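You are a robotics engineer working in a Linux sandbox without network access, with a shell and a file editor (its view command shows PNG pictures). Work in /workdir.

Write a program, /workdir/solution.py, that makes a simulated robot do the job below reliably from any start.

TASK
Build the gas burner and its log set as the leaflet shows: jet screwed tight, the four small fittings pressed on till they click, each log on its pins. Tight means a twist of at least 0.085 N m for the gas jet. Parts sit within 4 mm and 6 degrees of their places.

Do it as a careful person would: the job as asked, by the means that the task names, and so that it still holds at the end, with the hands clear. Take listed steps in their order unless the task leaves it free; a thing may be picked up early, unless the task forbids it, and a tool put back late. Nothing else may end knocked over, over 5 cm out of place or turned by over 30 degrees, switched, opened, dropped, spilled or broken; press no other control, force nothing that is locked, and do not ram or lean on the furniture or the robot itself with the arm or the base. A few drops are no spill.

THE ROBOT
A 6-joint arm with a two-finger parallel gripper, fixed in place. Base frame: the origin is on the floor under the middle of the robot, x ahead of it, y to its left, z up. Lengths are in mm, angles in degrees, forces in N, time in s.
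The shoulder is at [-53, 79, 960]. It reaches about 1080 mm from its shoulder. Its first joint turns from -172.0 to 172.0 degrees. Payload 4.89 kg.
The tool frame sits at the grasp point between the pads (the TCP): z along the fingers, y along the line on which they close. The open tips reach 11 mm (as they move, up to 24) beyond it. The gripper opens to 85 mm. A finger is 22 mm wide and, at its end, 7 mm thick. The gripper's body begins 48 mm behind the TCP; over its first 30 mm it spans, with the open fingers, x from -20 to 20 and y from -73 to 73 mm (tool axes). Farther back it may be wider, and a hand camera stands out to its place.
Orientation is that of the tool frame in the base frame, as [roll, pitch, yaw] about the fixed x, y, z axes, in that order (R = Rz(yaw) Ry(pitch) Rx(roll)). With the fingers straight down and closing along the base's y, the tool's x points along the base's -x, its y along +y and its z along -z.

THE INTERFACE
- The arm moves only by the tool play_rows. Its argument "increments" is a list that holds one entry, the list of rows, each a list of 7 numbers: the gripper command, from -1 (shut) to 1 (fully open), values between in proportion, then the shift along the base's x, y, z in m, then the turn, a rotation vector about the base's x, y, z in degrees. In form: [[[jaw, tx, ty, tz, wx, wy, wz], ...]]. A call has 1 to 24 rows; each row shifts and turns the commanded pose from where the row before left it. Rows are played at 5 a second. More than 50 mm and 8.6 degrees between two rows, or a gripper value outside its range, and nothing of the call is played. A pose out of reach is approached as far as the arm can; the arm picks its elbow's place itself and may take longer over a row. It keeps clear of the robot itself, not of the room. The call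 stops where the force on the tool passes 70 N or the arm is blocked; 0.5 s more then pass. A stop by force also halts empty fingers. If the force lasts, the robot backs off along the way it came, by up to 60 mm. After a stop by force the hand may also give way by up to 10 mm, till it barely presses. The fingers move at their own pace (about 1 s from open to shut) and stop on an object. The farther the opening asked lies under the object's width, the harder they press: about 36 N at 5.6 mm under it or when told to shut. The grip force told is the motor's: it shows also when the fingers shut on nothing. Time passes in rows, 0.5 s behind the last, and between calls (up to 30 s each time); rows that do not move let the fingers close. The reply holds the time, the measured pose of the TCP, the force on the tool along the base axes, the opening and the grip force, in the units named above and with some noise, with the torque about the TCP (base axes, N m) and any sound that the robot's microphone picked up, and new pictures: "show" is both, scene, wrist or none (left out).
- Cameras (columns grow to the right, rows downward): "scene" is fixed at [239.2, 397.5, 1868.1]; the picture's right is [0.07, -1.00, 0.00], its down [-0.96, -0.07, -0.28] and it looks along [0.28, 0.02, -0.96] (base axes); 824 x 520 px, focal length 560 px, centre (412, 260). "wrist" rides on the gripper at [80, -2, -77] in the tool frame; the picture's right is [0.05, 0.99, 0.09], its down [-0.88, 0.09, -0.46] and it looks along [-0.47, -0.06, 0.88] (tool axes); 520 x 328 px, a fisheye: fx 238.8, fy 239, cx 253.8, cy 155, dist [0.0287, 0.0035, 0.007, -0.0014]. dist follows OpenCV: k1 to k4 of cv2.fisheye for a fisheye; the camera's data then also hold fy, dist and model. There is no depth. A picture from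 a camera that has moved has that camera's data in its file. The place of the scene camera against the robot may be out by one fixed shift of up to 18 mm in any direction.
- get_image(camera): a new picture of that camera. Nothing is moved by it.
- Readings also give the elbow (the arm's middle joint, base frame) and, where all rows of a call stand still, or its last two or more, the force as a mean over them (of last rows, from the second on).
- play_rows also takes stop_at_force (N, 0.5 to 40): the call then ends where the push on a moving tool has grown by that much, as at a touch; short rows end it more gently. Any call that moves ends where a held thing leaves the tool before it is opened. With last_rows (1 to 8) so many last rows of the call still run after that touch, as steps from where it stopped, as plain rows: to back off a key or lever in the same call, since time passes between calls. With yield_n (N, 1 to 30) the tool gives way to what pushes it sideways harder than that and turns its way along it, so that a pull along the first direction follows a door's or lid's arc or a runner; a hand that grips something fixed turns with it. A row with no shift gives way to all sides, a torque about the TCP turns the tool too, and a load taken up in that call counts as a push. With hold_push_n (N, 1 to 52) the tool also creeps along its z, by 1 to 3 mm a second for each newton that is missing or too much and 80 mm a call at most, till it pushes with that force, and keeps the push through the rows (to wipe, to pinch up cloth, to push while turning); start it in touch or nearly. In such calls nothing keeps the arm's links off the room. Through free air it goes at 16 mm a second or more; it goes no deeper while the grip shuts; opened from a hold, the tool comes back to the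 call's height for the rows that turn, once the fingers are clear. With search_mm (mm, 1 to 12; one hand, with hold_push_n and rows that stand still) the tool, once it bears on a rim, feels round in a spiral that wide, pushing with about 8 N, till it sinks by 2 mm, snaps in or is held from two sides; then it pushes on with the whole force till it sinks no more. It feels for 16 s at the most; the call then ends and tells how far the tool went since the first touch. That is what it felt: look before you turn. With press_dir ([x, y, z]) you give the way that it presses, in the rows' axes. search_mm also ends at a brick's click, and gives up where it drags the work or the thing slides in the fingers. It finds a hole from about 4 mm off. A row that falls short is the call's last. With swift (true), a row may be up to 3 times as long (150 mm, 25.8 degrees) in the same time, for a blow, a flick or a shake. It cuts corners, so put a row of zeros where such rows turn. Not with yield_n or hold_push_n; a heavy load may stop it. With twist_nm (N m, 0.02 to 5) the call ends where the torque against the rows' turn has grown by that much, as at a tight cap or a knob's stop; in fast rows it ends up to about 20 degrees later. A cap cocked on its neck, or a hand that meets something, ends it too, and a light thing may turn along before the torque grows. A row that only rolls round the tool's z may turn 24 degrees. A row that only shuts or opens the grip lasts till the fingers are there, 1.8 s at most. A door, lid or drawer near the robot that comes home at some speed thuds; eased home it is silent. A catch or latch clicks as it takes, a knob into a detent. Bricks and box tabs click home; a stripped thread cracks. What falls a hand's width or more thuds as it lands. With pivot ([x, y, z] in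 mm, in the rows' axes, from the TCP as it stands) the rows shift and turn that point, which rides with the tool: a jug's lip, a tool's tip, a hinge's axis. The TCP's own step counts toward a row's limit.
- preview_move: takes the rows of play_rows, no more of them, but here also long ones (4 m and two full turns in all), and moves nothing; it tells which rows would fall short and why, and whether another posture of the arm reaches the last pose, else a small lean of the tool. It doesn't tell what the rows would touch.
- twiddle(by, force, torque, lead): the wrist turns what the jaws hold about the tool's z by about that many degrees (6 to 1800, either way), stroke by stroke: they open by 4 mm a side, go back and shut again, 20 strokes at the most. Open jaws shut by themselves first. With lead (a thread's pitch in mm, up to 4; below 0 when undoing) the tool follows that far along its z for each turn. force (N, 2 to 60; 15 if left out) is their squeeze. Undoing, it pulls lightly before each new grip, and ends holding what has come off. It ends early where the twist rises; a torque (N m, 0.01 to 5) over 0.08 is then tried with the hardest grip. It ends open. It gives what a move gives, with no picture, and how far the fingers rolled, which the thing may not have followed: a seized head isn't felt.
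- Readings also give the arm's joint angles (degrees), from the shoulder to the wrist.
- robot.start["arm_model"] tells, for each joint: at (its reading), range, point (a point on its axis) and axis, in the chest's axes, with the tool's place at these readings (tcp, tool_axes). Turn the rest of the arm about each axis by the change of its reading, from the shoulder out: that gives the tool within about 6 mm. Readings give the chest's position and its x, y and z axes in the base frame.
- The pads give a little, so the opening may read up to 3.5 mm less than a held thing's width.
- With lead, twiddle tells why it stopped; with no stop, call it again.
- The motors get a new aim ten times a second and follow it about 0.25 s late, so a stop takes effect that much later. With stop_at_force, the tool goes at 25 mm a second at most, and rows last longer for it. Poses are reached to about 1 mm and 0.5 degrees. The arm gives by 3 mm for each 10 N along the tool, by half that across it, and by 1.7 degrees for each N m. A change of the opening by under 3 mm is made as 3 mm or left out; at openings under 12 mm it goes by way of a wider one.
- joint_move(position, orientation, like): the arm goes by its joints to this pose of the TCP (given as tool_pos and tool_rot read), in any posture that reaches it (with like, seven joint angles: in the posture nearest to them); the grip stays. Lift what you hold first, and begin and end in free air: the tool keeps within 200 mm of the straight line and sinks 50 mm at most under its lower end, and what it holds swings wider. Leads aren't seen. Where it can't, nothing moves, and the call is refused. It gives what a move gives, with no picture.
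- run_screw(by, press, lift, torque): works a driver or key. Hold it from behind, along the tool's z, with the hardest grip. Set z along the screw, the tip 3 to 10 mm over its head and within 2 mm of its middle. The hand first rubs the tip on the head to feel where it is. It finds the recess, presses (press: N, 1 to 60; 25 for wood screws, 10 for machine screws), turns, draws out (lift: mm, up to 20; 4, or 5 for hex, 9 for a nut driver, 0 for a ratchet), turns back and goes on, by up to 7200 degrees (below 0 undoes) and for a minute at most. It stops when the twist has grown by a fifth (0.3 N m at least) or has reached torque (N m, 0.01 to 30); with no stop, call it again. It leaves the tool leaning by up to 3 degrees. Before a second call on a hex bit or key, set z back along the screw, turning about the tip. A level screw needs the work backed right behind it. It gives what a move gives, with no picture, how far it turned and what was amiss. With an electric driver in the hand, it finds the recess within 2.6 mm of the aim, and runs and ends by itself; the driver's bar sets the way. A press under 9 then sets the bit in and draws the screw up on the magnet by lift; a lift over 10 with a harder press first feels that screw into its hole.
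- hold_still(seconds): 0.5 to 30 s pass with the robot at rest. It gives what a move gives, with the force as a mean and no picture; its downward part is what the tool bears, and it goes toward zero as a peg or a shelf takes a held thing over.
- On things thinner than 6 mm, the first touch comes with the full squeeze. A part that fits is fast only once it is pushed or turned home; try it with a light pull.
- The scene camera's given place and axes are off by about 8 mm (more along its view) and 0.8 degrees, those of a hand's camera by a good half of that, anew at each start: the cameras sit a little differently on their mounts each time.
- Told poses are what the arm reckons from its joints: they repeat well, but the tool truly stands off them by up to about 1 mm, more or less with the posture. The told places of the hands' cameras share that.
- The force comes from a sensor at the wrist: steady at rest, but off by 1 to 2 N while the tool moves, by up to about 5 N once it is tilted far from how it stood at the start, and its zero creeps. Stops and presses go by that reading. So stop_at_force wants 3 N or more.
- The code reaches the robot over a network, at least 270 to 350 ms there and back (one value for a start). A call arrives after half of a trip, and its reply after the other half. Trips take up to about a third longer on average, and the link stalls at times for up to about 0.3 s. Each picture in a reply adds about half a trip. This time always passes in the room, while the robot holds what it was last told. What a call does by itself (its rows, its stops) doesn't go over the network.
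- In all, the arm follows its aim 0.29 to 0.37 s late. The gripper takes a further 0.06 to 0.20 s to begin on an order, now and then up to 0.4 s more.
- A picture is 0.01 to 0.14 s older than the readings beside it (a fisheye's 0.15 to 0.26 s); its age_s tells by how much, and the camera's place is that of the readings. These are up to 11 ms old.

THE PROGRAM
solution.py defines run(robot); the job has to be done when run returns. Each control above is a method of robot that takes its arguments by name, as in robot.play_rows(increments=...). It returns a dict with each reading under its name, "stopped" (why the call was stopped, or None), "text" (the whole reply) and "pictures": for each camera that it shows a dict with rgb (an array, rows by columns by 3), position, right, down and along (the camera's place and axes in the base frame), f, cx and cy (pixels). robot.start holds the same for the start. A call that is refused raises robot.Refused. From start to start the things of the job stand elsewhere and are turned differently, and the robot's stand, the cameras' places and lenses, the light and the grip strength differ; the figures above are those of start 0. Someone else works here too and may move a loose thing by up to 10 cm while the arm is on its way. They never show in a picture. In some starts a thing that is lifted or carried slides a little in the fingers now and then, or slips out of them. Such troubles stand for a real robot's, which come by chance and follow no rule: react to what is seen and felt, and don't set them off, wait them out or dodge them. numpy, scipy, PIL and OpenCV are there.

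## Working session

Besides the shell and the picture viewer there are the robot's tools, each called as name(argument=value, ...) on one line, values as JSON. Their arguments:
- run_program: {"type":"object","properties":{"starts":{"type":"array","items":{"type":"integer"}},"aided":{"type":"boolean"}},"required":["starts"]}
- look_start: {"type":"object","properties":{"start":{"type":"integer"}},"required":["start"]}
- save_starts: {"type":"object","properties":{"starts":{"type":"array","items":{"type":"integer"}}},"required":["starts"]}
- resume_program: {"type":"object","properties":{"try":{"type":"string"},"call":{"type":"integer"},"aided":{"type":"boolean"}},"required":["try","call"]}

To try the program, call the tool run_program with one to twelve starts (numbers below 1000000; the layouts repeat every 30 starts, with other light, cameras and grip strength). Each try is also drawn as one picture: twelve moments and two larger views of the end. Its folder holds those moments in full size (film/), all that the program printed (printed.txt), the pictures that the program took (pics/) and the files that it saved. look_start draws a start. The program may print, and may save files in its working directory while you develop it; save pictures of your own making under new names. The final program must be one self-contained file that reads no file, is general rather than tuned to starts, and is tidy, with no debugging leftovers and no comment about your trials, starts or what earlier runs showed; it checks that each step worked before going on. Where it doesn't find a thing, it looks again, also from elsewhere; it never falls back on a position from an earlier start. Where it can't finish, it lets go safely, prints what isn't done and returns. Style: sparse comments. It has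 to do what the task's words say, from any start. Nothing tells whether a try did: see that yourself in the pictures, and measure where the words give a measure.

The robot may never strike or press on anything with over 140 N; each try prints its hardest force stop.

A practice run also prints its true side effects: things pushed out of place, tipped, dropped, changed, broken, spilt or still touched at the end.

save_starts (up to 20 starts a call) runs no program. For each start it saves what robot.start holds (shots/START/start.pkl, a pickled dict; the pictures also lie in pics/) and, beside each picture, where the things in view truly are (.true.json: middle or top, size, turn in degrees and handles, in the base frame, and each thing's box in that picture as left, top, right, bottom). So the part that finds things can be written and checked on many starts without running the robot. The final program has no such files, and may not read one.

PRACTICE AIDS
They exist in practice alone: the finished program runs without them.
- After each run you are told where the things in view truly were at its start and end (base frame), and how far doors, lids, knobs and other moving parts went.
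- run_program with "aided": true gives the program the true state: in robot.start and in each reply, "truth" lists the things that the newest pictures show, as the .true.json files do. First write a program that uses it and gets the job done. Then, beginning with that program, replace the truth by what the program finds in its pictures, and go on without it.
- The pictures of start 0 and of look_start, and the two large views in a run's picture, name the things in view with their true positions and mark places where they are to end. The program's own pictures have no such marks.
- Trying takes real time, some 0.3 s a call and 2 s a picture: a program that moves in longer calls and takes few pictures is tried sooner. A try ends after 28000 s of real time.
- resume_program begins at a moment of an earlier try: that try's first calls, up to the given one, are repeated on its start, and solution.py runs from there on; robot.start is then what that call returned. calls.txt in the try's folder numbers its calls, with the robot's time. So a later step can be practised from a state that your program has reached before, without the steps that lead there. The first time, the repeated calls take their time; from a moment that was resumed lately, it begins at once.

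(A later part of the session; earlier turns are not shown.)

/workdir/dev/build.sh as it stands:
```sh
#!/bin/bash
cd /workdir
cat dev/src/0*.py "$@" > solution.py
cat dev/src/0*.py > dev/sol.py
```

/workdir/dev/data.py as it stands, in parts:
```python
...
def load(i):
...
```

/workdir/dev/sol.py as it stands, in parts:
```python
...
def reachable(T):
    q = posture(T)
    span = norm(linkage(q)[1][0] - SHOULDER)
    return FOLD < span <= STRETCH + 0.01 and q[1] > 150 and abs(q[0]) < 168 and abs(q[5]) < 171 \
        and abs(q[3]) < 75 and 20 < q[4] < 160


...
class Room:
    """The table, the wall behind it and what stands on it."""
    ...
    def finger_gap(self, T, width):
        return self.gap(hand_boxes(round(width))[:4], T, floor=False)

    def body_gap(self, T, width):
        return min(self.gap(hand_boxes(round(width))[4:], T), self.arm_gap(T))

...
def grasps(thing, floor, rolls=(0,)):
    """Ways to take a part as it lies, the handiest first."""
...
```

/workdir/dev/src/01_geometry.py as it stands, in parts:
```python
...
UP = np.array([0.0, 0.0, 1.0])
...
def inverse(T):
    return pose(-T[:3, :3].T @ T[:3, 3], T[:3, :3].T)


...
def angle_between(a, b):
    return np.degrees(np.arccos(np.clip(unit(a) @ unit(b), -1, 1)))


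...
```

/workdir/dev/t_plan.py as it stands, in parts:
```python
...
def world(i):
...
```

```bash
cd /workdir; cat dev/src/04_finding.py
```

```text
# ---------------------------------------------------------------- finding things

# Mean and spread of log brightness against the table, and of log red/green and green/blue against the pan.
TONES = {
    'white': ((0.28, 0.03, 0.07), (0.22, 0.03, 0.04)),
    'shine': ((0.06, 0.01, 0.04), (0.22, 0.025, 0.035)),
    'paper': ((-0.05, 0.03, 0.08), (0.35, 0.03, 0.045)),
    'ash': ((-0.40, 0.07, 0.09), (0.25, 0.035, 0.045)),
    'pan': ((-0.55, 0.0, 0.0), (0.17, 0.02, 0.025)),
    'iron': ((-1.0, 0.04, 0.05), (0.22, 0.04, 0.06)),
    'oak': ((-0.79, 0.27, 0.30), (0.24, 0.05, 0.10)),
    'wood': ((-0.15, 0.23, 0.30), (0.22, 0.05, 0.11)),
    'brass': ((-0.50, 0.26, 0.72), (0.36, 0.08, 0.22)),
    'copper': ((-0.59, 0.55, 0.57), (0.34, 0.12, 0.22)),
    'red': ((-0.59, 0.96, 0.09), (0.25, 0.16, 0.20)),
}


class Palette:
    """Tells the kit's materials from the table, in the light and colour cast of this camera."""

    def __init__(self, pan, views):
        around = np.stack(np.meshgrid(np.arange(-190, 191, 5.0), np.arange(-140, 141, 5.0), [DECK]), -1)
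        beyond = np.maximum(abs(around[..., 0]) - 155, abs(around[..., 1]) - 107)
        deck, table = [np.median(np.vstack([v.shades_at(apply(pan, around[zone])) for v in views]), axis=0)
                       for zone in (beyond < -10, beyond > 20)]
        self.neutral, self.table = deck * (0, 1, 1), (table - deck) * (0, 1, 1)
        self.level = table[0]

    def chance(self, view, tone):
        """Per pixel, how likely it shows this material (or the table)."""
        if not view.chances:
            shades = view.shades - np.float32(self.neutral)
            plain = shades[::2, ::2][view.mask() > 0]
            plain = plain[(abs(plain[:, 1:] - self.table[1:]) < (0.035, 0.05)).all(1), 0]
            shades[..., 0] -= np.percentile(plain, 60) if len(plain) > 800 else self.level

            def density(mean, spread):
                d = ((shades - np.float32(mean)) / np.float32(spread)) ** 2 @ np.ones(3, np.float32)
                return (1 + d / 12) ** -7.5 / np.float32(np.prod(spread))

            table = density(self.table, (0.15, 0.02, 0.032)) \
                + 0.1 * density(self.table - (0.35, 0, 0), (0.2, 0.028, 0.05))
            kinds = {name: 0.3 * density(*TONES[name]) for name in TONES}
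            kit = sum(kinds.values())
            view.chances = {name: np.float16(own / (0.9 * own + 0.1 * kit + table + 0.5)) for name, own in kinds.items()}
            view.chances['table'] = np.float16(table / (table + kit + 0.5))
        return np.float32(view.chances[tone])


class Chart:
    """A level grid over a convex area, onto which pictures are laid."""

    def __init__(self, area, step, margin=0):
        low, high = area.min(0) - margin, area.max(0) + margin + step
        self.xy = np.dstack(np.meshgrid(np.arange(low[0], high[0], step), np.arange(low[1], high[1], step)))
        self.within = cv2.fillConvexPoly(np.zeros(self.xy.shape[:2], np.uint8), np.int32((area - low) / step), 1) > 0
        self.step = step

    def lay(self, views, images, masks, height):
        """The mean of the images on the plane at this height; zero where none sees it."""
        rows, cols = self.within.shape
        coarse = np.dstack(np.meshgrid(np.arange(-2.5, cols + 6, 4), np.arange(-2.5, rows + 6, 4)))
        points = np.dstack([self.xy[0, 0] + coarse * self.step, np.full(coarse.shape[:2], height)])
        total, weights = 0, 0.02
        for view, image, mask in zip(views, images, masks):
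            found = np.dstack([view.project(points), unit(points - view.T[:3, 3])[..., 2] ** 4])
            found = cv2.resize(np.float32(found), None, fx=4, fy=4)[4:4 + rows, 4:4 + cols]
            weight = sample(mask, found[..., :2] / 2) * found[..., 2]
            total = total + np.atleast_3d(sample(image, found[..., :2])) * weight[..., None]
            weights = weights + weight
        return total / weights[..., None]

    def peaks(self, score, count, apart):
        score = np.where(self.within, score, -9)
        for _ in range(count):
            at = np.unravel_index(score.argmax(), score.shape)
            yield at, score[at]
            score[norm(self.xy - self.xy[at], axis=2) < apart] = -9


def disc(centre, radius):
    return np.array([centre[:2] + radius * heading(a)[:2] for a in range(0, 360, 30)])


def resting(name, R):
    """The pose of a part that is turned by R, lies on the plane z = 0 and has its middle over the origin."""
    shape = SHAPES[name]
    return pose([*-(R @ shape.middle)[:2], -(shape.points @ R.T)[:, 2].min()], R)


LIES = {
    'gas jet': [np.eye(3), ry(90)],
    'igniter button': [np.eye(3), ry(90), ry(180)],
    'pilot hood': [ry(89), np.eye(3)],
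    'spark electrode': [ry(90), np.eye(3)],
    'flame sensor': [ry(101), np.eye(3)],
}


@lru_cache(None)
def stencils(name, way, step):
    """Height of a part's widest section, and for each yaw that section and the rim round it."""
    shape, lie = SHAPES[name], resting(name, LIES.get(name, [np.eye(3)])[way])
    n = int((norm(apply(lie, shape.points)[:, :2], axis=1).max() * 1.12 + 12) / step)
    grid = np.dstack(np.meshgrid(*[np.arange(-n, n + 1) * step] * 2))

    def section(T, height):
        return shape.holds(apply(inverse(T), np.dstack([grid, np.full(grid.shape[:2], height)])))

    heights = np.arange(1.0, 54, 2)
    areas = np.array([section(lie, h).sum() for h in heights])
    height = heights[areas > 0.98 * areas.max()].mean()
    upright = abs(lie[2, 2]) > 0.9
    span = 1 if name in LIES and upright else 360 if name in LIES or name == 'burner bar' else 180
    out = []
    for yaw in np.arange(0, span, 15 if name in LIES else 5):
        inside = section(pose(R=rz(yaw)) @ lie, height)
        away = cv2.distanceTransform(np.uint8(~inside), cv2.DIST_L2, 5) * step
        depth = cv2.distanceTransform(np.uint8(inside), cv2.DIST_L2, 5).max() * step
        rim = (away > 3 + 0.06 * depth) & (away < 10 + 0.2 * depth)
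        out.append((pose(R=rz(yaw)) @ lie, np.float32(inside / inside.sum()), np.float32(rim / rim.sum())))
    return height, out


def match(chart, name, way, floor, layer):
    """Candidate poses of a part; layer(height) tells where it looks like the part and like its surroundings."""
    height, turns = stencils(name, way, chart.step)
    like, unlike = cv2.split(layer(floor + height))
    best, which = np.full(like.shape, -9, np.float32), np.zeros(like.shape, int)
    for k, (_, inside, rim) in enumerate(turns):
        score = cv2.filter2D(like, -1, inside, borderType=0) + cv2.filter2D(unlike, -1, rim, borderType=0)
        which[score > best] = k
        best = np.maximum(best, score)
    for at, score in chart.peaks(best, 3, max(12, 0.3 * SHAPES[name].radius)):
        yield shifted(turns[which[at]][0], [*chart.xy[at], floor]), score


def find_pan(views, centre):
    """The pan's pose and the camera's error, from a dark grey oblong on a light, warm ground."""
    chart, images = Chart(disc(centre, 450), 6, 150), []
    for view in views:
        warm = view.shades @ np.float32([1, 1.5, 1.5])
        warm = np.clip(warm - np.percentile(warm[::2, ::2][view.mask() > 0], 70), -1, 0)
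        images.append(np.dstack([-warm, warm]))
    masks = [v.mask() for v in views]
    found = []
    for T, _ in match(chart, 'burner pan', 0, centre[2], lambda z: chart.lay(views, images, masks, z)):
        for flip in (0, 180):
            found.append(calibrate(T @ pose(R=rz(flip)), views, np.eye(4)))
    return max(found, key=lambda f: f[2])


class Table:
    """The table top's height and outline, and the wall along its far edge."""

    def __init__(self, pan, views, palette):
        self.height, chart = pan[2, 3], Chart(disc(pan[:3, 3], 950), 5)
        bare = chart.lay(views, [palette.chance(v, 'table') for v in views], [v.mask() for v in views], self.height)
        solid = cv2.morphologyEx(np.uint8(bare[..., 0] > 0.7), cv2.MORPH_OPEN, np.ones((5, 5)))
        _, labels, stats, _ = cv2.connectedComponentsWithStats(cv2.dilate(solid, np.ones((9, 9))))
        top = (labels == 1 + stats[1:, 4].argmax()) & (solid > 0)
        self.area = cv2.convexHull(np.float32(chart.xy[top]))[:, 0]
        a, b, c, _ = cv2.boxPoints(cv2.minAreaRect(self.area))
        back = unit(min(a - b, c - b, key=norm))
        back *= np.sign(back @ ((a + c) / 2 - SHOULDER[:2]))
        self.wall = np.r_[back, 0], (self.area @ back).max()

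    def inset(self, point):
        return cv2.pointPolygonTest(self.area, (float(point[0]), float(point[1])), True)


def find_leaflet(pan, views, palette, table):
    """The leaflet, from the large patch that it hides of the table top."""
    chart = Chart(table.area, 5, 60)
    images = [1 - 2 * palette.chance(v, 'table') for v in views]
    hidden = chart.lay(views, images, [v.mask([(pan.shape, pan.T)]) for v in views], table.height)[..., 0]
    hidden, found = hidden * chart.within, []
    for T, _ in match(chart, 'leaflet', 0, table.height, lambda z: np.dstack([hidden, -hidden])):
        thing = Thing('leaflet', T)
        if T[:3, 1] @ (thing.middle() - SHOULDER) < 0:
            thing.spin(180)
        found.append((thing, settle(thing, views, (), 20, (9, 6, 4, 3, 2, 1.5))))
    return max(found, key=lambda f: f[1])


def settle(thing, views, others=(), spread=6.0, reaches=(4, 3, 2, 1.5)):
    """Refines the pose of a thing that lies still; returns the share of its outline that agrees."""
    loose = thing.name == 'burner bar'
    axes = rz(bearing(thing.T[:3, 0])) if loose else np.eye(3)
    thing.T, agree = fit_pose(thing.shape, thing.T, views, [spread, spread, 3 if loose else 0.05, 4 if loose else 0.05,
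                                                            1.5 if loose else 0.05, 10], others, axes, reaches)
    return agree


def find(name, views, palette, floor, area, known, ways=(0,)):
    """The likeliest place of a part among what the known things leave uncovered, and its worth."""
    shape, others = SHAPES[name], [(t.shape, t.T) for t in known]
    chart = Chart(area, 2 if name in LIES else 3.5, shape.radius)
    masks, images = [v.mask(others) for v in views], []
    for view in views:
        own, table = palette.chance(view, shape.tone), palette.chance(view, 'table')
        images.append(np.dstack([own - table, 0.5 * table - own]))
    best = None, 0
    for way in ways:
        for T, score in match(chart, name, way, floor, lambda z: chart.lay(views, images, masks, z)):
            if score < max(0.2, best[1]):
                break
            for flip in (0, 180) if name == 'burner bar' or name in LIES and abs(T[2, 2]) < 0.9 else (0,):
                thing = Thing(name, T)
                thing.spin(flip)
                worth = score * settle(thing, views, others, 6, (4, 3, 2, 1.5) if name in LIES else (7, 5, 3, 2, 1.5))
                best = max(best, (thing, worth), key=lambda b: b[1])
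    return best
```

```bash
cd /workdir; cat dev/src/05_arm.py dev/src/06_grasps.py
```

```text
# ---------------------------------------------------------------- the arm

SHOULDER = np.array([60.0, 0.0, 960.0])
UPPER_ARM, FOREARM, SIDE_STEP, WRIST_LINK, TOOL_LENGTH = 425.0, 392.0, 134.0, 100.0, 242.0
STRETCH, FOLD = 814.0, 230.0


def posture(T):
    """Base turn, wrist radius, TCP height and the three wrist angles that give a tool pose."""
    wrist = T[:3, 3] - TOOL_LENGTH * T[:3, 2] - SHOULDER
    base = bearing(wrist) - np.degrees(np.arcsin(min(1, SIDE_STEP / norm(wrist[:2]))))
    out, left = heading(base), heading(base + 90)
    link = unit(np.cross(T[:3, 2], left))
    spin = np.degrees(np.arctan2(T[:3, 1] @ link, -T[:3, 0] @ link))
    return np.array([base, (wrist - WRIST_LINK * link) @ out, T[2, 3],
                     np.degrees(np.arctan2(link[2], link @ out)), angle_between(T[:3, 2], left), spin])


def linkage(q):
    """Tool axes and the three wrist joints' places, from the forearm on, of a posture."""
    base, radius, height, lift, swing, spin = q
    R = rz(base) @ ry(-lift) @ rx(90 - swing) @ ry(180) @ rz(spin)
    link = rz(base) @ ry(-lift)[:, 0]
    first = SHOULDER + radius * heading(base)
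    first[2] = height - TOOL_LENGTH * R[2, 2] - WRIST_LINK * link[2]
    second = first + SIDE_STEP * heading(base + 90)
    return R, np.array([first, second, second + WRIST_LINK * link])


def tool_pose(q):
    """The tool pose of a posture, drawn in as far as the arm's length asks."""
    rise = linkage(q)[1][0, 2] - SHOULDER[2]
    R, joints = linkage([q[0], min(q[1], np.sqrt(max(STRETCH ** 2 - rise ** 2, 0))), *q[2:]])
    return pose(joints[2] + TOOL_LENGTH * R[:, 2], R)


def reachable(T):
    q = posture(T)
    span = norm(linkage(q)[1][0] - SHOULDER)
    return FOLD < span <= STRETCH + 0.01 and q[1] > 150 and abs(q[0]) < 168 and abs(q[5]) < 171 \
        and abs(q[3]) < 75 and 20 < q[4] < 160


def between(A, B, step=45.0, angle=8.0):
    """Poses along the straight way from A to B."""
    d, w = B[:3, 3] - A[:3, 3], turn_vector(B[:3, :3] @ A[:3, :3].T)
    n = max(1, int(np.ceil(max(norm(d) / step, norm(w) / angle))))
    return [pose(A[:3, 3] + d * k / n, turn(w * k / n) @ A[:3, :3]) for k in range(1, n + 1)]


def sweep(a, b):
    """Poses along the even change from one posture to another."""
    change = abs(b - a) * (14, 1, 1, 6, 6, 5.5)
    n = max(1, int(np.ceil(norm(change) / 38)))
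    return [tool_pose(a + (b - a) * k / n) for k in range(1, n + 1)]


class Arm:
    def __init__(self, robot):
        self.robot, self.opening, self.mount = robot, 85.0, np.eye(4)
        self.read(robot.start)
        picture = robot.start['pictures'].get('wrist') or robot.get_image(camera='wrist')['pictures']['wrist']
        self.camera = inverse(self.T) @ View(picture).told

    def read(self, reply):
        self.reply = reply
        self.T = pose(reply['tool_pos'], Rotation.from_euler('xyz', reply['tool_rot'], degrees=True).as_matrix())
        self.force, self.torque = np.array(reply['ft_force']), np.array(reply['ft_torque'])
        self.width = reply['width']
        return reply['stopped']

    def play(self, steps, **options):
        """Plays steps of shift and turn; returns why the arm stopped early, if it did."""
        jaw = float(np.clip(self.opening / 42.5 - 1, -1, 1))
        rows = [[jaw, *(float(v) / 1000 for v in s[:3]), *(float(v) for v in s[3:])] for s in steps]
        options.setdefault('show', 'none')
        for k in range(0, len(rows), 24):
            stop = self.read(self.robot.play_rows(increments=[rows[k:k + 24]], **options))
            if stop:
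                return stop
        return None

    def follow(self, poses, **options):
        steps, last = [], self.T
        for target in poses:
            for T in between(last, target, 48.0, 8.4):
                steps.append([*(T[:3, 3] - last[:3, 3]), *turn_vector(T[:3, :3] @ last[:3, :3].T)])
                last = T
        return self.play(steps + [np.zeros(6)], **options)

    def line(self, T, step=20.0, **options):
        return self.follow(between(self.T, T, step, 5.0), **options)

    def trim(self, T):
        """Takes out what is left of the error, in the whole steps that the arm resolves."""
        for _ in range(3):
            d, w = T[:3, 3] - self.T[:3, 3], turn_vector(T[:3, :3] @ self.T[:3, :3].T)
            step = np.r_[np.round(d) * (abs(d) > 0.62), np.round(2 * w) / 2 * (abs(w) > 0.3)]
            if not step.any():
                return
            n = int(max(norm(d) / 10, norm(w) / 3)) + 1
            self.play([step / n] * n + [np.zeros(6)])

    def slide(self, d, step, force=None):
        """A straight shift that ends early at a touch of the given force."""
        n = max(1, int(np.ceil(norm(d) / step - 1e-6)))
        options = {'stop_at_force': force} if force else {}
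        return self.play([np.r_[np.asarray(d) / n, 0, 0, 0]] * n, **options)

    def jaws(self, opening):
        self.opening = opening
        return self.play([np.zeros(6)] * 3)

    def look(self):
        view = View(self.robot.get_image(camera='wrist')['pictures']['wrist'], self.T, self.width)
        view.T = view.told @ self.mount
        return view

    def aimed(self, target, distance, R):
        """The tool pose with axes R whose camera looks at the target."""
        return pose(target - R @ (self.camera[:3, 3] + distance * self.camera[:3, 2]), R)


def backed(T, distance):
    return shifted(T, -distance * T[:3, 2])


def raised(T, height):
    return tool_pose(posture(shifted(T, height * UP)))


def hand_axes(side, pitch=0.0):
    """Fingers down with the camera toward the given bearing, then swung toward that side."""
    return rz(side) @ rx(180) @ ry(pitch)


# ---------------------------------------------------------------- clearance

def box_gap(boxes, points):
    """Least signed distance of the points from any of the boxes."""
    d = abs(points[:, None] - boxes.mean(1)) - (boxes[:, 1] - boxes[:, 0]) / 2
    return (norm(np.maximum(d, 0), axis=2) + np.minimum(d.max(2), 0)).min()


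CORNERS = np.array(list(itertools.product((0, 1), repeat=3)))


def corners(boxes, T):
    return apply(T, boxes[:, CORNERS, (0, 1, 2)].reshape(-1, 3))


class Room:
    """The table, the wall behind it and what stands on it."""

    FAR = 30.0

    def __init__(self, table, things):
        self.table, self.things = table, things

    def bounds_gap(self, points, floor=True):
        gap = self.table.wall[1] - (points @ self.table.wall[0]).max()
        return min(gap, points[:, 2].min() - self.table.height) if floor else gap

    def gap(self, boxes, T, floor=True):
        points, back = corners(boxes, T), inverse(T)
        gap = min(self.FAR, self.bounds_gap(points, floor))
        for thing in self.things:
            if gap < 0:
                break
            if box_gap(boxes, apply(back, thing.middle())[None]) - thing.shape.radius > gap:
                continue
            skin = apply(back @ thing.T, thing.shape.skin())
            skin = skin[((skin > boxes[:, 0].min(0) - gap) & (skin < boxes[:, 1].max(0) + gap)).all(1)]
            if len(skin):
                gap = min(gap, box_gap(boxes, skin))
            if gap < 4 and thing.shape.holds(apply(inverse(thing.T), points)).any():
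                gap = min(gap, -1)
        return gap

    def arm_gap(self, T):
        first, second, third = linkage(posture(T))[1]
        inward = unit(SHOULDER - first)
        balls = np.array([first, second, third, (first + second) / 2, (second + third) / 2,
                          first + 90 * inward, first + 180 * inward])
        gap = min(self.FAR, self.bounds_gap(balls) - 65)
        for thing in self.things:
            if norm(balls - thing.middle(), axis=1).min() - thing.shape.radius - 65 < gap:
                skin = apply(thing.T, thing.shape.skin()[::3])
                gap = min(gap, norm(skin[:, None] - balls, axis=2).min() - 65)
        return gap

    def finger_gap(self, T, width):
        return self.gap(hand_boxes(round(width))[:4], T, floor=False)

    def body_gap(self, T, width):
        return min(self.gap(hand_boxes(round(width))[4:], T), self.arm_gap(T))

    def hand_gap(self, T, width):
        return min(self.gap(hand_boxes(round(width)), T), self.arm_gap(T))


# ---------------------------------------------------------------- grasps

# Width between the pads, the point of the part's axis to hold, and how far below it the fingertips may reach.
Hold = namedtuple('Hold', 'width contact depth')
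HOLDS = {
    'gas jet': Hold(18, 8, 6), 'igniter button': Hold(23.6, 11, 8.5), 'pilot hood': Hold(16.8, 9.5, 7),
    'spark electrode': Hold(16.8, 10.5, 7), 'flame sensor': Hold(16.6, 9, 7),
    'burner bar': Hold(25.6, 15, 7), 'grate bar': Hold(17.4, 51, 8),
    'oak log': Hold(46, 14.6, 11), 'ash log': Hold(40, 15, 11),
    'birch log': Hold(28.6, 10.8, 8), 'charred log': Hold(28.8, 10.8, 8),
}
Grasp = namedtuple('Grasp', 'cost T opening')


def pad_pose(contact, R, along, depth, width, opening, floor):
    """The tool pose with axes R whose pads straddle a line through the contact, centred on it."""
    down = unit(R[:, 2] - (R[:, 2] @ along) * along)
    lean = R[:, 2] @ along
    slope = max(abs(lean), 1e-3) / (R[:, 2] @ down)
    corner = np.array([11 * np.sign(R[:, 0] @ down), 0, tip_reach(width)])
    if abs(lean) < 1e-3:
        corner[0] = 0

    def placed(h):
        span = -h * slope + min(h / slope, 22 / (R[:, 2] @ down) - h * slope)
        return pose(contact + h * down - along * np.sign(lean) * (abs(lean) >= 1e-3) * span / 2 - R @ corner, R)

    lowest = min(corners(hand_boxes(round(w))[:4], placed(depth))[:, 2].min() for w in (width, opening))
    depth += min(0, lowest - floor) / -down[2]
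    return placed(depth), depth


def grasps(thing, floor, rolls=(0,)):
    """Ways to take a part as it lies, the handiest first."""
    hold, T = HOLDS[thing.name], thing.T
    small = thing.name in LIES
    upright = small and abs(T[2, 2]) > 0.8
    pitches = (0, 15, -15, 25, -25, 35, -35, 40, -40, 45, -45, 50, -50, 55, -55, 60, -60)
    if upright:
        lines = [heading(bearing(T[:3, 0]) + a) for a in range(30, 390, 60 if thing.name == 'gas jet' else 20)]
        shifts = (0,)
    else:
        axis = T[:3, 2 if small else 0]
        lines, shifts = (axis, -axis), (0, -2, 2) if small else (0, -12, 12, -25, 25, -40, 40)
    out = []
    for along, pitch, shift, roll, margin in itertools.product(lines, pitches, shifts, rolls, (7, 4)):
        across = unit(np.cross(along, UP))
        R = np.array([along, across, np.cross(along, across)]).T @ rx(roll) @ ry(pitch)
        contact = apply(T, (0, 0, hold.contact)) + shift * along
        grasp, depth = pad_pose(contact, R, along, hold.depth + abs(pitch) / 15, hold.width,
                                hold.width + 2 * margin, floor + 1.8)
        if depth > 3:
            cost = abs(pitch) / 15 + abs(shift) / (1.5 if small else 8) + abs(roll) / 4 + (7 - margin) / 2
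            out.append(Grasp(cost + max(0, 6 - depth), grasp, hold.width + 2 * margin))
    return sorted(out, key=lambda g: g.cost)


def tightness(room, poses, opening):
    """A cost for how close the hand comes to things at these poses; infinite where it cannot go."""
    cost = 0
    for T in poses:
        body = room.body_gap(T, opening) if reachable(T) else 0
        finger = room.finger_gap(T, opening) if body > 5 else 0
        if finger < 1:
            return np.inf
        cost = max(cost, max(0, 16 - body) / 3 + max(0, 4 - finger) * 1.5)
    return cost


def plan(room, thing, seats, options):
    """The best of the grasps that serve both to take the part and to put it on one of the seats."""
    rest = [t for t in room.things if t is not thing]
    best, least = None, np.inf
    for grasp in options:
        if grasp.cost >= least:
            break
        held = inverse(thing.T) @ grasp.T
        ends = [(abs(q[3]) / 20 + abs(q[4] - 90) / 20 + max(0, abs(q[5]) - 130) / 10 + extra, k)
                for k, (seat, extra) in enumerate(seats) if seat[2, :3] @ held[:3, 2] < -0.4
                for q in [posture(seat @ held)] if reachable(seat @ held)]
        if not ends or not reachable(grasp.T):
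            continue
        cost = grasp.cost + tightness(room, [grasp.T, backed(grasp.T, 25), backed(grasp.T, 60)], grasp.opening)
        for extra, k in sorted(ends):
            if cost + extra >= least:
                break
            seat = seats[k][0]
            there = Room(room.table, rest + [Thing(thing.name, seat)])
            total = cost + extra + tightness(there, [shifted(seat @ held, h * UP) for h in (0, 25)],
                                             HOLDS[thing.name].width + 9)
            if total < least:
                best, least = (grasp, seat), total
    return best
```

```bash
cd /workdir; cat dev/data.py dev/t_find.py dev/t_plan.py dev/ex4.py; ls runs/009_start0 runs/009_start0/* | head -60
```

```text
import sys; sys.path.insert(0,'dev')
from sol import *
import pickle,glob,os
def truth_things(truth):
    seen={}
    for t in truth:
        if 'centre' in t: seen[(t['name'],)+tuple(np.round(np.array(t['centre'])/8))]=t
    out=[]
    for t in seen.values():
        if any(o['name']==t['name'] and norm(np.array(o['centre'])-t['centre'])<5 for o in out): continue
        out.append(t)
    return out
def to_thing(t):
    n=t['name']; c=np.array(t['centre'],float)
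    if n not in SHAPES: return None
    R=rz(t['yaw']+(90 if n in('grate bar','wooden rest') else 180 if n=='pilot hood' and t['tilt']>60 else 0))
    if t['tilt']>60: R=R@ry(t['tilt'])
    th=Thing(n,pose(c-R@SHAPES[n].middle,R)); th.truth=t
    return th
def load(i):
    d=pickle.load(open(glob.glob(f'runs/0??_start{i}/survey.pkl')[0],'rb'))
    views=[View(*w) for w in d['wrist']]
    tr=truth_things(d['truth'])
    f=f'dev/cache/mount{i}.npy'
    things=[x for x in map(to_thing,tr) if x]
    if os.path.exists(f): mount=np.load(f)
    else:
        sol=[Solid(s.tone,apply(t.T,s.points)) for t in things if t.name in('burner pan','oak log','ash log','birch log','charred log','grate bar') for s in t.shape.solids]
        x,ag=fit_outline(lambda y,v:(v.told@twist(y),np.eye(4)),[4,4,4,.8,.8,.8],Shape(*sol),views,reaches=(7,5,4,3,2,1.5))
        mount=twist(x); os.makedirs('dev/cache',exist_ok=True); np.save(f,mount); print(i,x.round(2),round(ag,2))
    table=[t for t in tr if t['name']=='oak log'][0]['foot_top_z'][0]
    return dict(views=views,things=things,mount=mount,table=table,truth=tr,scene=d['scene'])
def calibrated(i):
    d=load(i)
    for v in d['views']: v.T=v.told@d['mount']
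    return d
if __name__=='__main__':
    for i in range(30):
        d=load(i)
        names=[t['name'] for t in d['truth']]
        if len(names)!=16: print(i,len(names),[n for n in list(SHAPES)+['wooden rest'] if n not in names])
    print([t for t in d['truth'] if t['name'] in('leaflet','wooden rest')])
from data import *
import time
ORDER=['leaflet','oak log','ash log','burner bar','grate bar','grate bar','birch log','birch log','charred log','igniter button','flame sensor','pilot hood','spark electrode','gas jet','wooden rest']
for i in eval(sys.argv[1]):
    d=calibrated(i); t0=time.time()
    pan=[t for t in d['things'] if t.name=='burner pan'][0]
    pal=Palette(pan.T,d['views']); known=[pan]; table=Table(pan.T,d['views'],pal); o=f'{i}: {np.round(cv2.minAreaRect(table.area)[1])}'
    for n in ORDER:
        t,w=find(n,d['views'],pal,d['table'],table.area,known) if n!='leaflet' else find_leaflet(pan,d['views'],pal,table)
        tr=[x for x in d['things'] if x.name==n]
        if t is None: o+=f' {n[:5]} NONE'; continue
        known.append(t)
        if not tr: o+=f' {n[:5]} {w:.2f}?'; continue
        x=min(tr,key=lambda x:norm(x.middle()-t.middle()))
        e=norm((x.middle()-t.middle())[:2]); ax=2 if n in LIES else 0
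        a=angle_between(x.T[:3,ax],t.T[:3,ax]); a=min(a,180-a) if n not in LIES and n not in('burner bar','leaflet') else a
        o+=f' {n[:5]} {w:.2f}'+(f' [{e:.0f}mm {a:.0f}deg]' if e>2.5 or a>(8 if n in LIES else 2) else '')
    print(o,round(time.time()-t0),flush=True)
from data import *
import time
def seats_for(name,pan,k=0):
    if name in LIES:
        p=(-122,SPINE,22.2) if name=='gas jet' else (STUDS[name],STUD_ROW,20.2)
        return [(pan@pose(p,rz(a)),0) for a in range(0,360,15)]
    s={'burner bar':[(0,SPINE,34,0)],'grate bar':[(-80,SPINE,16,90),(80,SPINE,16,90)],'ash log':[(0,-27.5,71,0)],'oak log':[(0,62.5,71,0)],
       'birch log':[(-79,SPINE,105.2,115),(79,SPINE,105.2,65)],'charred log':[(0,SPINE,105.2,90)]}[name][k]
    return [(pan@pose(s[:3],rz(s[3]+f)),0) for f in ((0,) if name=='burner bar' else (0,180))]
ORDER=['gas jet','burner bar','pilot hood','spark electrode','flame sensor','igniter button','grate bar','grate bar','ash log','oak log','birch log','birch log','charred log']
def world(i):
    f=f'dev/cache/world{i}.pkl'
    if os.path.exists(f):
        table,th=pickle.load(open(f,'rb')); return table,[Thing(n,T) for n,T in th]
    d=calibrated(i); pan=[t for t in d['things'] if t.name=='burner pan'][0]
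    pal=Palette(pan.T,d['views']); table=Table(pan.T,d['views'],pal)
    things=[t for t in d['things'] if t.name!='leaflet']+[find_leaflet(pan,d['views'],pal,table)[0]]
    for t in things:
        if t.name=='burner bar': t.T=pose(t.T[:3,3],rz(t.truth['yaw']))
    pickle.dump((table,[(t.name,t.T) for t in things]),open(f,'wb')); return world(i)
if __name__=='__main__':
  for i in eval(sys.argv[1]):
    table,things=world(i); pan=[t for t in things if t.name=='burner pan'][0]; t0=time.time(); o=f'{i}:'; done=[]
    for n in ORDER:
        t=[x for x in things if x.name==n and x not in done][0]
        G=grasps(t,table.height)
        if n=='gas jet': G=[g for g in G if g.T[2,2]<-0.999]
        r=plan(Room(table,things),t,S:=seats_for(n,pan.T,sum(x.name==n for x in done)),G)
        if r is None:
            G=grasps(t,table.height,(0,10,-10,20,-20,30,-30,38,-38)); room=Room(table,things)
            g=next((g for g in G if tightness(room,[g.T,backed(g.T,25),backed(g.T,60)],g.opening)<np.inf),None)
            o+=f' {n[:5]} FETCH({norm((t.middle()-SHOULDER)[:2]):.0f},{"NONE" if g is None else round(g.cost,1)})'; t.T=S[0][0]
        else:
            g,seat=r; E=seat@inverse(t.T)@g.T
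            if n in LIES and n not in('gas jet','igniter button') or g.cost>0: o+=f" {n[:5]} {angle_between(g.T[:3,2],-UP):.0f}{'^' if g.T[2,0]>0 else 'v'}/{angle_between(E[:3,2],-UP):.0f} c{g.cost:.1f}"
            t.T=seat
        done.append(t)
    print(o,f'{time.time()-t0:.0f}s',flush=True)


def run(robot):
    import pickle
    arm = Arm(robot)
    scene = robot.start['pictures']['scene']
    o, a = np.array(scene['position']), np.array(scene['along'])
    middle = bearing(o + a * (740 - o[2]) / a[2] - SHOULDER)
    q = posture(arm.T)
    offs = [-60, -42, -24, -6, 12, 30]
    if q[0] + 15 > middle:
        offs = offs[::-1]
    out = dict(scene=[scene], wrist=[], truth=list(robot.start.get('truth', [])))
    for k, off in enumerate(offs):
        b = middle + off
        T = pose([*(SHOULDER + 620 * heading(b))[:2], 1040], hand_axes(b - 90))
        stop = arm.follow(sweep(posture(arm.T), posture(T)))
        r = robot.get_image(camera='wrist')
        out['wrist'].append((r['pictures']['wrist'], arm.T, arm.width))
        out['truth'] += r.get('truth', [])
    r = robot.get_image(camera='scene')
    out['scene'].append(r['pictures']['scene'])
    out['truth'] += r.get('truth', [])
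    pickle.dump(out, open('survey.pkl', 'wb'))
runs/009_start0/calls.txt
runs/009_start0/film.png
runs/009_start0/printed.txt
runs/009_start0/solution.py
runs/009_start0/survey.pkl

runs/009_start0:
calls.txt
film
film.png
pics
printed.txt
solution.py
survey.pkl

runs/009_start0/film:
00_0s.png
01_0s.png
02_6s.png
03_6s.png
04_13s.png
05_13s.png
06_20s.png
07_20s.png
08_24s.png
09_24s.png
10_25s.png
11_25s.png

runs/009_start0/pics:
000_scene.json
000_scene.png
000_wrist.json
000_wrist.png
004_wrist.json
004_wrist.png
006_wrist.json
006_wrist.png
009_wrist.json
009_wrist.png
011_wrist.json
011_wrist.png
014_wrist.json
014_wrist.png
016_wrist.json
016_wrist.png
017_scene.json
017_scene.png
```

View /workdir/start0/pics/000_scene.png

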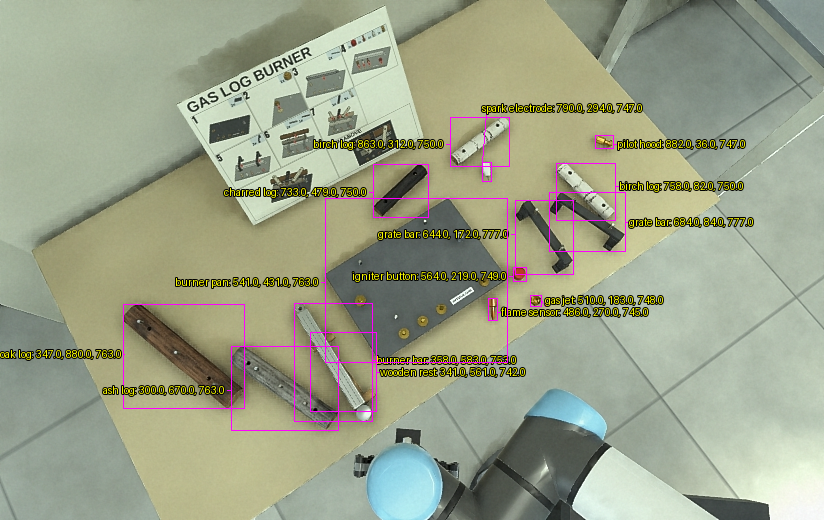

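```bash
cd /workdir; df -h . | tail -1; dev/build.sh; cat > dev/t.py <<'E'
from t_plan import *
for i in (0,2,3):
  table,things=world(i); pan=[t for t in things if t.name=='burner pan'][0]
  t=[x for x in things if x.name=='flame sensor'][0]
  print(i,t.truth, table.height)
  room=Room(table,things)
  for g in grasps(t,table.height):
    held=inverse(t.T)@g.T
    if held[2,2]<-0.3 and g.opening>28:
        print(round(g.cost,1),'pick',round(angle_between(g.T[:3,2],-UP)),'^' if g.T[2,0]>0 else 'v','seat',round(angle_between(held[:3,2],-UP)),'tcp',round(g.T[2,3]-table.height,1),reachable(g.T),round(room.body_gap(g.T,g.opening),1),round(room.finger_gap(g.T,g.opening),1))
E
python3 dev/t.py
```

```text
/dev/vda        252G  2.0G   80G   3% /Traceback (most recent call last):
  File "/workdir/dev/t.py", line 5, in <module>
    print(i,t.truth, table.height)
            ^^^^^^^
AttributeError: 'Thing' object has no attribute 'truth'
```

```bash
cd /workdir; ls runs/005_start0 runs/005_start0/film runs/008_start0/film; cat runs/009_start0/calls.txt | head -30
```

```text
runs/005_start0:
calls.txt
film
film.png
pics
printed.txt
shots.pkl
solution.py

runs/005_start0/film:
00_0s.png
01_21s.png
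02_43s.png
03_65s.png
04_87s.png
05_109s.png
06_139s.png
07_164s.png
08_196s.png
09_235s.png
10_278s.png
11_320s.png

runs/008_start0/film:
00_0s.png
01_0s.png
02_7s.png
03_7s.png
04_8s.png
05_8s.png
06_13s.png
07_13s.png
08_18s.png
09_18s.png
10_19s.png
11_19s.png
1 5.6 s play_rows
2 6.8 s play_rows
3 7.2 s get_image
4 10.1 s play_rows
5 10.5 s get_image
6 13.5 s play_rows
7 13.9 s get_image
8 16.8 s play_rows
9 17.2 s get_image
10 20.1 s play_rows
11 20.5 s get_image
12 23.5 s play_rows
13 23.8 s get_image
14 24.3 s get_image
```

```bash
cd /workdir; sed -i 's/print(i,t.truth, table.height)/print(i, table.height)/' dev/t.py; python3 dev/t.py
```

```text
0 738.0
1.7 pick 36 v seat 65 tcp 28.4 True 28.0 1.7
1.7 pick 36 ^ seat 65 tcp 28.4 True 28.0 1.7
2.3 pick 46 v seat 55 tcp 26.8 True 10.4 3.0
2.3 pick 46 ^ seat 55 tcp 26.8 True 24.1 3.0
2.7 pick 51 v seat 50 tcp 25.8 True -1.9 3.6
2.7 pick 51 ^ seat 50 tcp 25.8 True 22.1 3.6
3.0 pick 36 v seat 65 tcp 28.3 True 27.7 -1
3.0 pick 36 v seat 65 tcp 28.4 True 28.4 3.0
3.0 pick 56 v seat 45 tcp 24.6 True -14.1 4.1
3.0 pick 36 ^ seat 65 tcp 28.4 True 28.4 3.0
3.0 pick 36 ^ seat 65 tcp 28.3 True 27.7 -1
3.0 pick 56 ^ seat 45 tcp 24.6 True 13.1 4.1
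3.3 pick 61 v seat 40 tcp 23.2 True -26.3 4.3
3.3 pick 61 ^ seat 40 tcp 23.2 False -11.0 4.3
3.7 pick 66 v seat 35 tcp 21.6 True -38.2 4.2
3.7 pick 66 ^ seat 35 tcp 21.6 False -35.5 4.2
3.7 pick 46 v seat 55 tcp 26.8 True 10.4 1.8
3.7 pick 46 v seat 55 tcp 26.9 True 10.4 4.3
3.7 pick 46 ^ seat 55 tcp 26.9 True 24.5 4.3
3.7 pick 46 ^ seat 55 tcp 26.8 True 23.8 1.8
4.0 pick 51 v seat 50 tcp 25.8 True -1.9 2.2
4.0 pick 51 v seat 50 tcp 25.8 True -1.9 5.1
4.0 pick 71 v seat 30 tcp 19.9 True -60.3 3.5
4.0 pick 51 ^ seat 50 tcp 25.8 True 22.6 5.1
4.0 pick 51 ^ seat 50 tcp 25.8 True 21.7 2.2
4.0 pick 71 ^ seat 30 tcp 19.9 False -60.3 3.5
4.3 pick 56 v seat 45 tcp 24.6 True -14.1 2.5
4.3 pick 56 v seat 45 tcp 24.6 True -14.1 5.7
4.3 pick 56 ^ seat 45 tcp 24.6 True 13.1 5.7
4.3 pick 56 ^ seat 45 tcp 24.6 True 13.1 2.5
4.7 pick 61 v seat 40 tcp 23.2 True -26.3 2.6
4.7 pick 61 v seat 40 tcp 23.2 True -26.3 6.0
4.7 pick 61 ^ seat 40 tcp 23.2 False -11.0 6.0
4.7 pick 61 ^ seat 40 tcp 23.2 False -11.0 2.6
5.0 pick 66 v seat 35 tcp 21.7 True -38.2 2.4
5.0 pick 66 v seat 35 tcp 21.6 True -38.2 5.9
5.0 pick 66 ^ seat 35 tcp 21.6 False -35.5 5.9
5.0 pick 66 ^ seat 35 tcp 21.7 False -35.5 2.4
5.3 pick 71 v seat 30 tcp 20.0 True -60.2 1.7
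5.3 pick 71 v seat 30 tcp 19.9 True -60.3 5.5
5.3 pick 71 ^ seat 30 tcp 19.9 False -60.3 5.5
5.3 pick 71 ^ seat 30 tcp 20.0 False -60.2 1.7
2 731.0
1.7 pick 36 v seat 65 tcp 28.4 True -2.4 7.3
1.7 pick 36 ^ seat 65 tcp 28.4 True -2.4 7.3
2.3 pick 46 v seat 55 tcp 26.8 True -3.1 7.3
2.3 pick 46 ^ seat 55 tcp 26.8 True -3.1 7.3
2.7 pick 51 v seat 50 tcp 25.8 True -1.9 7.3
2.7 pick 51 ^ seat 50 tcp 25.8 True -3.1 7.3
3.0 pick 36 v seat 65 tcp 28.3 True -3.0 7.3
3.0 pick 36 v seat 65 tcp 28.4 True -2.4 7.3
3.0 pick 56 v seat 45 tcp 24.6 True -14.1 7.3
3.0 pick 36 ^ seat 65 tcp 28.4 True -2.4 7.3
3.0 pick 36 ^ seat 65 tcp 28.3 True -3.0 7.3
3.0 pick 56 ^ seat 45 tcp 24.6 True -2.7 7.3
3.3 pick 61 v seat 40 tcp 23.2 True -26.3 7.3
3.3 pick 61 ^ seat 40 tcp 23.2 True -2.4 7.3
3.7 pick 66 v seat 35 tcp 21.6 True -38.2 7.3
3.7 pick 66 ^ seat 35 tcp 21.6 True -20.1 7.3
3.7 pick 46 v seat 55 tcp 26.8 True -3.3 7.3
3.7 pick 46 v seat 55 tcp 26.9 True -2.4 7.3
3.7 pick 46 ^ seat 55 tcp 26.9 True -2.4 7.3
3.7 pick 46 ^ seat 55 tcp 26.8 True -3.3 7.3
4.0 pick 51 v seat 50 tcp 25.8 True -1.9 7.3
4.0 pick 51 v seat 50 tcp 25.8 True -1.9 7.3
4.0 pick 71 v seat 30 tcp 19.9 True -49.8 7.3
4.0 pick 51 ^ seat 50 tcp 25.8 True -2.4 7.3
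4.0 pick 51 ^ seat 50 tcp 25.8 True -3.3 7.3
4.0 pick 71 ^ seat 30 tcp 19.9 True -48.1 7.3
4.3 pick 56 v seat 45 tcp 24.6 True -14.1 7.3
4.3 pick 56 v seat 45 tcp 24.6 True -14.1 7.3
4.3 pick 56 ^ seat 45 tcp 24.6 True -2.4 7.3
4.3 pick 56 ^ seat 45 tcp 24.6 True -3.3 7.3
4.7 pick 61 v seat 40 tcp 23.2 True -26.3 7.3
4.7 pick 61 v seat 40 tcp 23.2 True -26.3 7.3
4.7 pick 61 ^ seat 40 tcp 23.2 True -2.4 7.3
4.7 pick 61 ^ seat 40 tcp 23.2 True -3.3 7.3
5.0 pick 66 v seat 35 tcp 21.7 True -38.2 7.3
5.0 pick 66 v seat 35 tcp 21.6 True -38.2 7.3
5.0 pick 66 ^ seat 35 tcp 21.6 True -19.8 7.3
5.0 pick 66 ^ seat 35 tcp 21.7 True -20.4 7.3
5.3 pick 71 v seat 30 tcp 20.0 True -49.8 7.3
5.3 pick 71 v seat 30 tcp 19.9 True -49.8 7.3
5.3 pick 71 ^ seat 30 tcp 19.9 True -47.8 7.3
5.3 pick 71 ^ seat 30 tcp 20.0 True -48.4 7.3
3 737.0
1.7 pick 36 v seat 65 tcp 28.4 False 20.5 7.3
1.7 pick 36 ^ seat 65 tcp 28.4 False 20.5 7.3
2.3 pick 46 v seat 55 tcp 26.8 False 10.4 7.3
2.3 pick 46 ^ seat 55 tcp 26.8 False 20.2 7.3
2.7 pick 51 v seat 50 tcp 25.8 False -1.9 7.3
2.7 pick 51 ^ seat 50 tcp 25.8 False 18.0 7.3
3.0 pick 36 v seat 65 tcp 28.3 False 19.5 7.3
3.0 pick 36 v seat 65 tcp 28.4 False 21.5 7.3
3.0 pick 56 v seat 45 tcp 24.6 False -14.1 7.3
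3.0 pick 36 ^ seat 65 tcp 28.4 False 21.5 7.3
3.0 pick 36 ^ seat 65 tcp 28.3 False 19.5 7.3
3.0 pick 56 ^ seat 45 tcp 24.6 False -1 7.3
3.3 pick 61 v seat 40 tcp 23.2 False -26.3 7.3
3.3 pick 61 ^ seat 40 tcp 23.2 False -14.8 7.3
3.7 pick 66 v seat 35 tcp 21.6 False -38.2 7.3
3.7 pick 66 ^ seat 35 tcp 21.6 False -28.9 7.3
3.7 pick 46 v seat 55 tcp 26.8 False 10.4 7.3
3.7 pick 46 v seat 55 tcp 26.9 False 10.4 7.3
3.7 pick 46 ^ seat 55 tcp 26.9 False 21.4 7.3
3.7 pick 46 ^ seat 55 tcp 26.8 False 18.9 7.3
4.0 pick 51 v seat 50 tcp 25.8 False -1.9 7.3
4.0 pick 51 v seat 50 tcp 25.8 False -1.9 7.3
4.0 pick 71 v seat 30 tcp 19.9 False -49.8 7.3
4.0 pick 51 ^ seat 50 tcp 25.8 False 16.5 7.3
4.0 pick 51 ^ seat 50 tcp 25.8 False 18.5 7.3
4.0 pick 71 ^ seat 30 tcp 19.9 False -44.6 7.3
4.3 pick 56 v seat 45 tcp 24.6 False -14.1 7.3
4.3 pick 56 v seat 45 tcp 24.6 False -14.1 7.3
4.3 pick 56 ^ seat 45 tcp 24.6 False -1 7.3
4.3 pick 56 ^ seat 45 tcp 24.6 False -1 7.3
4.7 pick 61 v seat 40 tcp 23.2 False -26.3 7.3
4.7 pick 61 v seat 40 tcp 23.2 False -26.3 7.3
4.7 pick 61 ^ seat 40 tcp 23.2 False -16.2 7.3
4.7 pick 61 ^ seat 40 tcp 23.2 False -13.4 7.3
5.0 pick 66 v seat 35 tcp 21.7 False -38.2 7.3
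5.0 pick 66 v seat 35 tcp 21.6 False -38.2 7.3
5.0 pick 66 ^ seat 35 tcp 21.6 False -30.8 7.3
5.0 pick 66 ^ seat 35 tcp 21.7 False -27.0 7.3
5.3 pick 71 v seat 30 tcp 20.0 False -49.8 7.3
5.3 pick 71 v seat 30 tcp 19.9 False -49.8 7.3
5.3 pick 71 ^ seat 30 tcp 19.9 False -45.8 7.3
5.3 pick 71 ^ seat 30 tcp 20.0 False -43.3 7.3
```

```bash
cd /workdir; cat dev/view.py; cat runs/005_start0/pics/*wrist.json | head -c 900; echo; ls runs/005_start0/pics | head -50; python3 - <<'E'
import pickle
d=pickle.load(open('runs/009_start0/survey.pkl','rb'))
seen=set()
for t in d['truth']:
    if t['name'] not in seen: seen.add(t['name']); print(t)
E
```

```text
import pickle,cv2,numpy as np,sys
def mont(ims,cols,out,fx=1):
    ims=[cv2.resize(i,None,fx=fx,fy=fx,interpolation=cv2.INTER_CUBIC) for i in ims]
    while len(ims)%cols: ims.append(np.zeros_like(ims[0]))
    cv2.imwrite(out,np.vstack([np.hstack(ims[k:k+cols]) for k in range(0,len(ims),cols)]))
if __name__=='__main__':
    S=pickle.load(open(sys.argv[1]+'/shots.pkl','rb'))
    idx=eval(sys.argv[2]); cols=int(sys.argv[3]); fx=float(sys.argv[4])
    ims=[]
    for i in idx:
        im=S[i]['pic']['rgb'][:,:,::-1].copy()
        if len(sys.argv)>5: im=im[::-1,::-1].copy()
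        cv2.putText(im,f"{i} {S[i]['name']}",(5,15),0,0.45,(0,0,255),1); ims.append(im)
    mont(ims,cols,'dev/v.png',fx)
{"position": [107.7, 415.8, 1063.1], "right": [-0.0497, 0.9943, -0.0942], "down": [0.8824, 0.088, 0.4622], "along": [0.4679, -0.0601, -0.8817], "f": 238.8, "cx": 253.8, "cy": 155.0, "fy": 239.0, "dist": [0.0287, 0.0035, 0.007, -0.0014], "model": "fisheye", "age_s": 0.193}{"position": [504.4, 189.3, 898.0], "right": [-0.708, 0.7037, -0.0592], "down": [0.7052, 0.7089, -0.007], "along": [0.037, -0.0468, -0.9982], "f": 238.8, "cx": 253.8, "cy": 155.0, "fy": 239.0, "dist": [0.0287, 0.0035, 0.007, -0.0014], "model": "fisheye", "age_s": 0.169}{"position": [396.6, 192.9, 860.8], "right": [-0.0171, 0.9945, -0.1026], "down": [0.7109, 0.0842, 0.6983], "along": [0.7032, -0.061, -0.7084], "f": 238.8, "cx": 253.8, "cy": 155.0, "fy": 239.0, "dist": [0.0287, 0.0035, 0.007, -0.0014], "model": "fisheye", "age_s": 0.175}{"position": [490.5, 71.7, 860.6], "right": [-0.9922, 0.0655, -0.1065], "down": [-0.028
000_scene.json
000_scene.png
000_wrist.json
000_wrist.png
006_wrist.json
006_wrist.png
012_wrist.json
012_wrist.png
018_wrist.json
018_wrist.png
024_wrist.json
024_wrist.png
030_wrist.json
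030_wrist.png
036_wrist.json
036_wrist.png
042_wrist.json
042_wrist.png
048_wrist.json
048_wrist.png
054_wrist.json
054_wrist.png
060_wrist.json
060_wrist.png
066_wrist.json
066_wrist.png
072_wrist.json
072_wrist.png
078_wrist.json
078_wrist.png
084_wrist.json
084_wrist.png
090_wrist.json
090_wrist.png
096_wrist.json
096_wrist.png
102_wrist.json
102_wrist.png
108_wrist.json
108_wrist.png
114_wrist.json
114_wrist.png
120_wrist.json
120_wrist.png
126_wrist.json
126_wrist.png
132_wrist.json
132_wrist.png
137_wrist.json
137_wrist.png
{'name': 'burner bar', 'centre': [358.0, 583.0, 753.0], 'size': [268.0, 29.0, 22.0], 'yaw': 38.0, 'tilt': 0, 'foot_top_z': [742.0, 764.0]}
{'name': 'grate bar', 'centre': [644.0, 172.0, 777.0], 'size': [32.0, 154.0, 78.0], 'yaw': -55.0, 'tilt': 0, 'foot_top_z': [738.0, 816.0]}
{'name': 'oak log', 'centre': [347.0, 880.0, 763.0], 'size': [280.0, 46.0, 49.0], 'yaw': 57.0, 'tilt': 0, 'foot_top_z': [738.0, 787.0]}
{'name': 'ash log', 'centre': [300.0, 670.0, 763.0], 'size': [230.0, 40.0, 49.0], 'yaw': -119.0, 'tilt': 0, 'foot_top_z': [738.0, 787.0]}
{'name': 'birch log', 'centre': [758.0, 82.0, 750.0], 'size': [149.0, 29.0, 24.0], 'yaw': -135.0, 'tilt': 0, 'foot_top_z': [738.0, 762.0]}
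{'name': 'charred log', 'centre': [733.0, 479.0, 750.0], 'size': [140.0, 29.0, 24.0], 'yaw': 140.0, 'tilt': 0, 'foot_top_z': [738.0, 762.0]}
{'name': 'gas jet', 'centre': [510.0, 183.0, 748.0], 'size': [18.0, 21.0, 19.0], 'yaw': 144.0, 'tilt': 0, 'foot_top_z': [738.0, 757.0]}
{'name': 'pilot hood', 'centre': [882.0, 36.0, 747.0], 'size': [18.0, 18.0, 36.0], 'yaw': 69.0, 'tilt': 89, 'foot_top_z': [738.0, 756.0]}
{'name': 'spark electrode', 'centre': [790.0, 294.0, 747.0], 'size': [17.0, 17.0, 40.0], 'yaw': -168.0, 'tilt': 90, 'foot_top_z': [738.0, 755.0]}
{'name': 'flame sensor', 'centre': [486.0, 270.0, 745.0], 'size': [17.0, 17.0, 44.0], 'yaw': -173.0, 'tilt': 101, 'foot_top_z': [733.0, 758.0]}
{'name': 'igniter button', 'centre': [564.0, 219.0, 749.0], 'size': [24.0, 24.0, 21.0], 'yaw': -146.0, 'tilt': 0, 'foot_top_z': [738.0, 759.0]}
{'name': 'wooden rest', 'centre': [341.0, 561.0, 742.0], 'size': [50.0, 156.0, 8.0], 'yaw': -49.0, 'tilt': 0, 'foot_top_z': [738.0, 746.0]}
{'name': 'burner pan', 'centre': [541.0, 431.0, 763.0], 'size': [310.0, 215.0, 50.0], 'yaw': -52.0, 'tilt': 0, 'foot_top_z': [738.0, 788.0]}
{'name': 'leaflet', 'centre': [828.0, 665.0, 871.0], 'size': [420.0, 193.0, 265.0], 'yaw': -56.0, 'tilt': 0, 'foot_top_z': [738.0, 1004.0]}
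```

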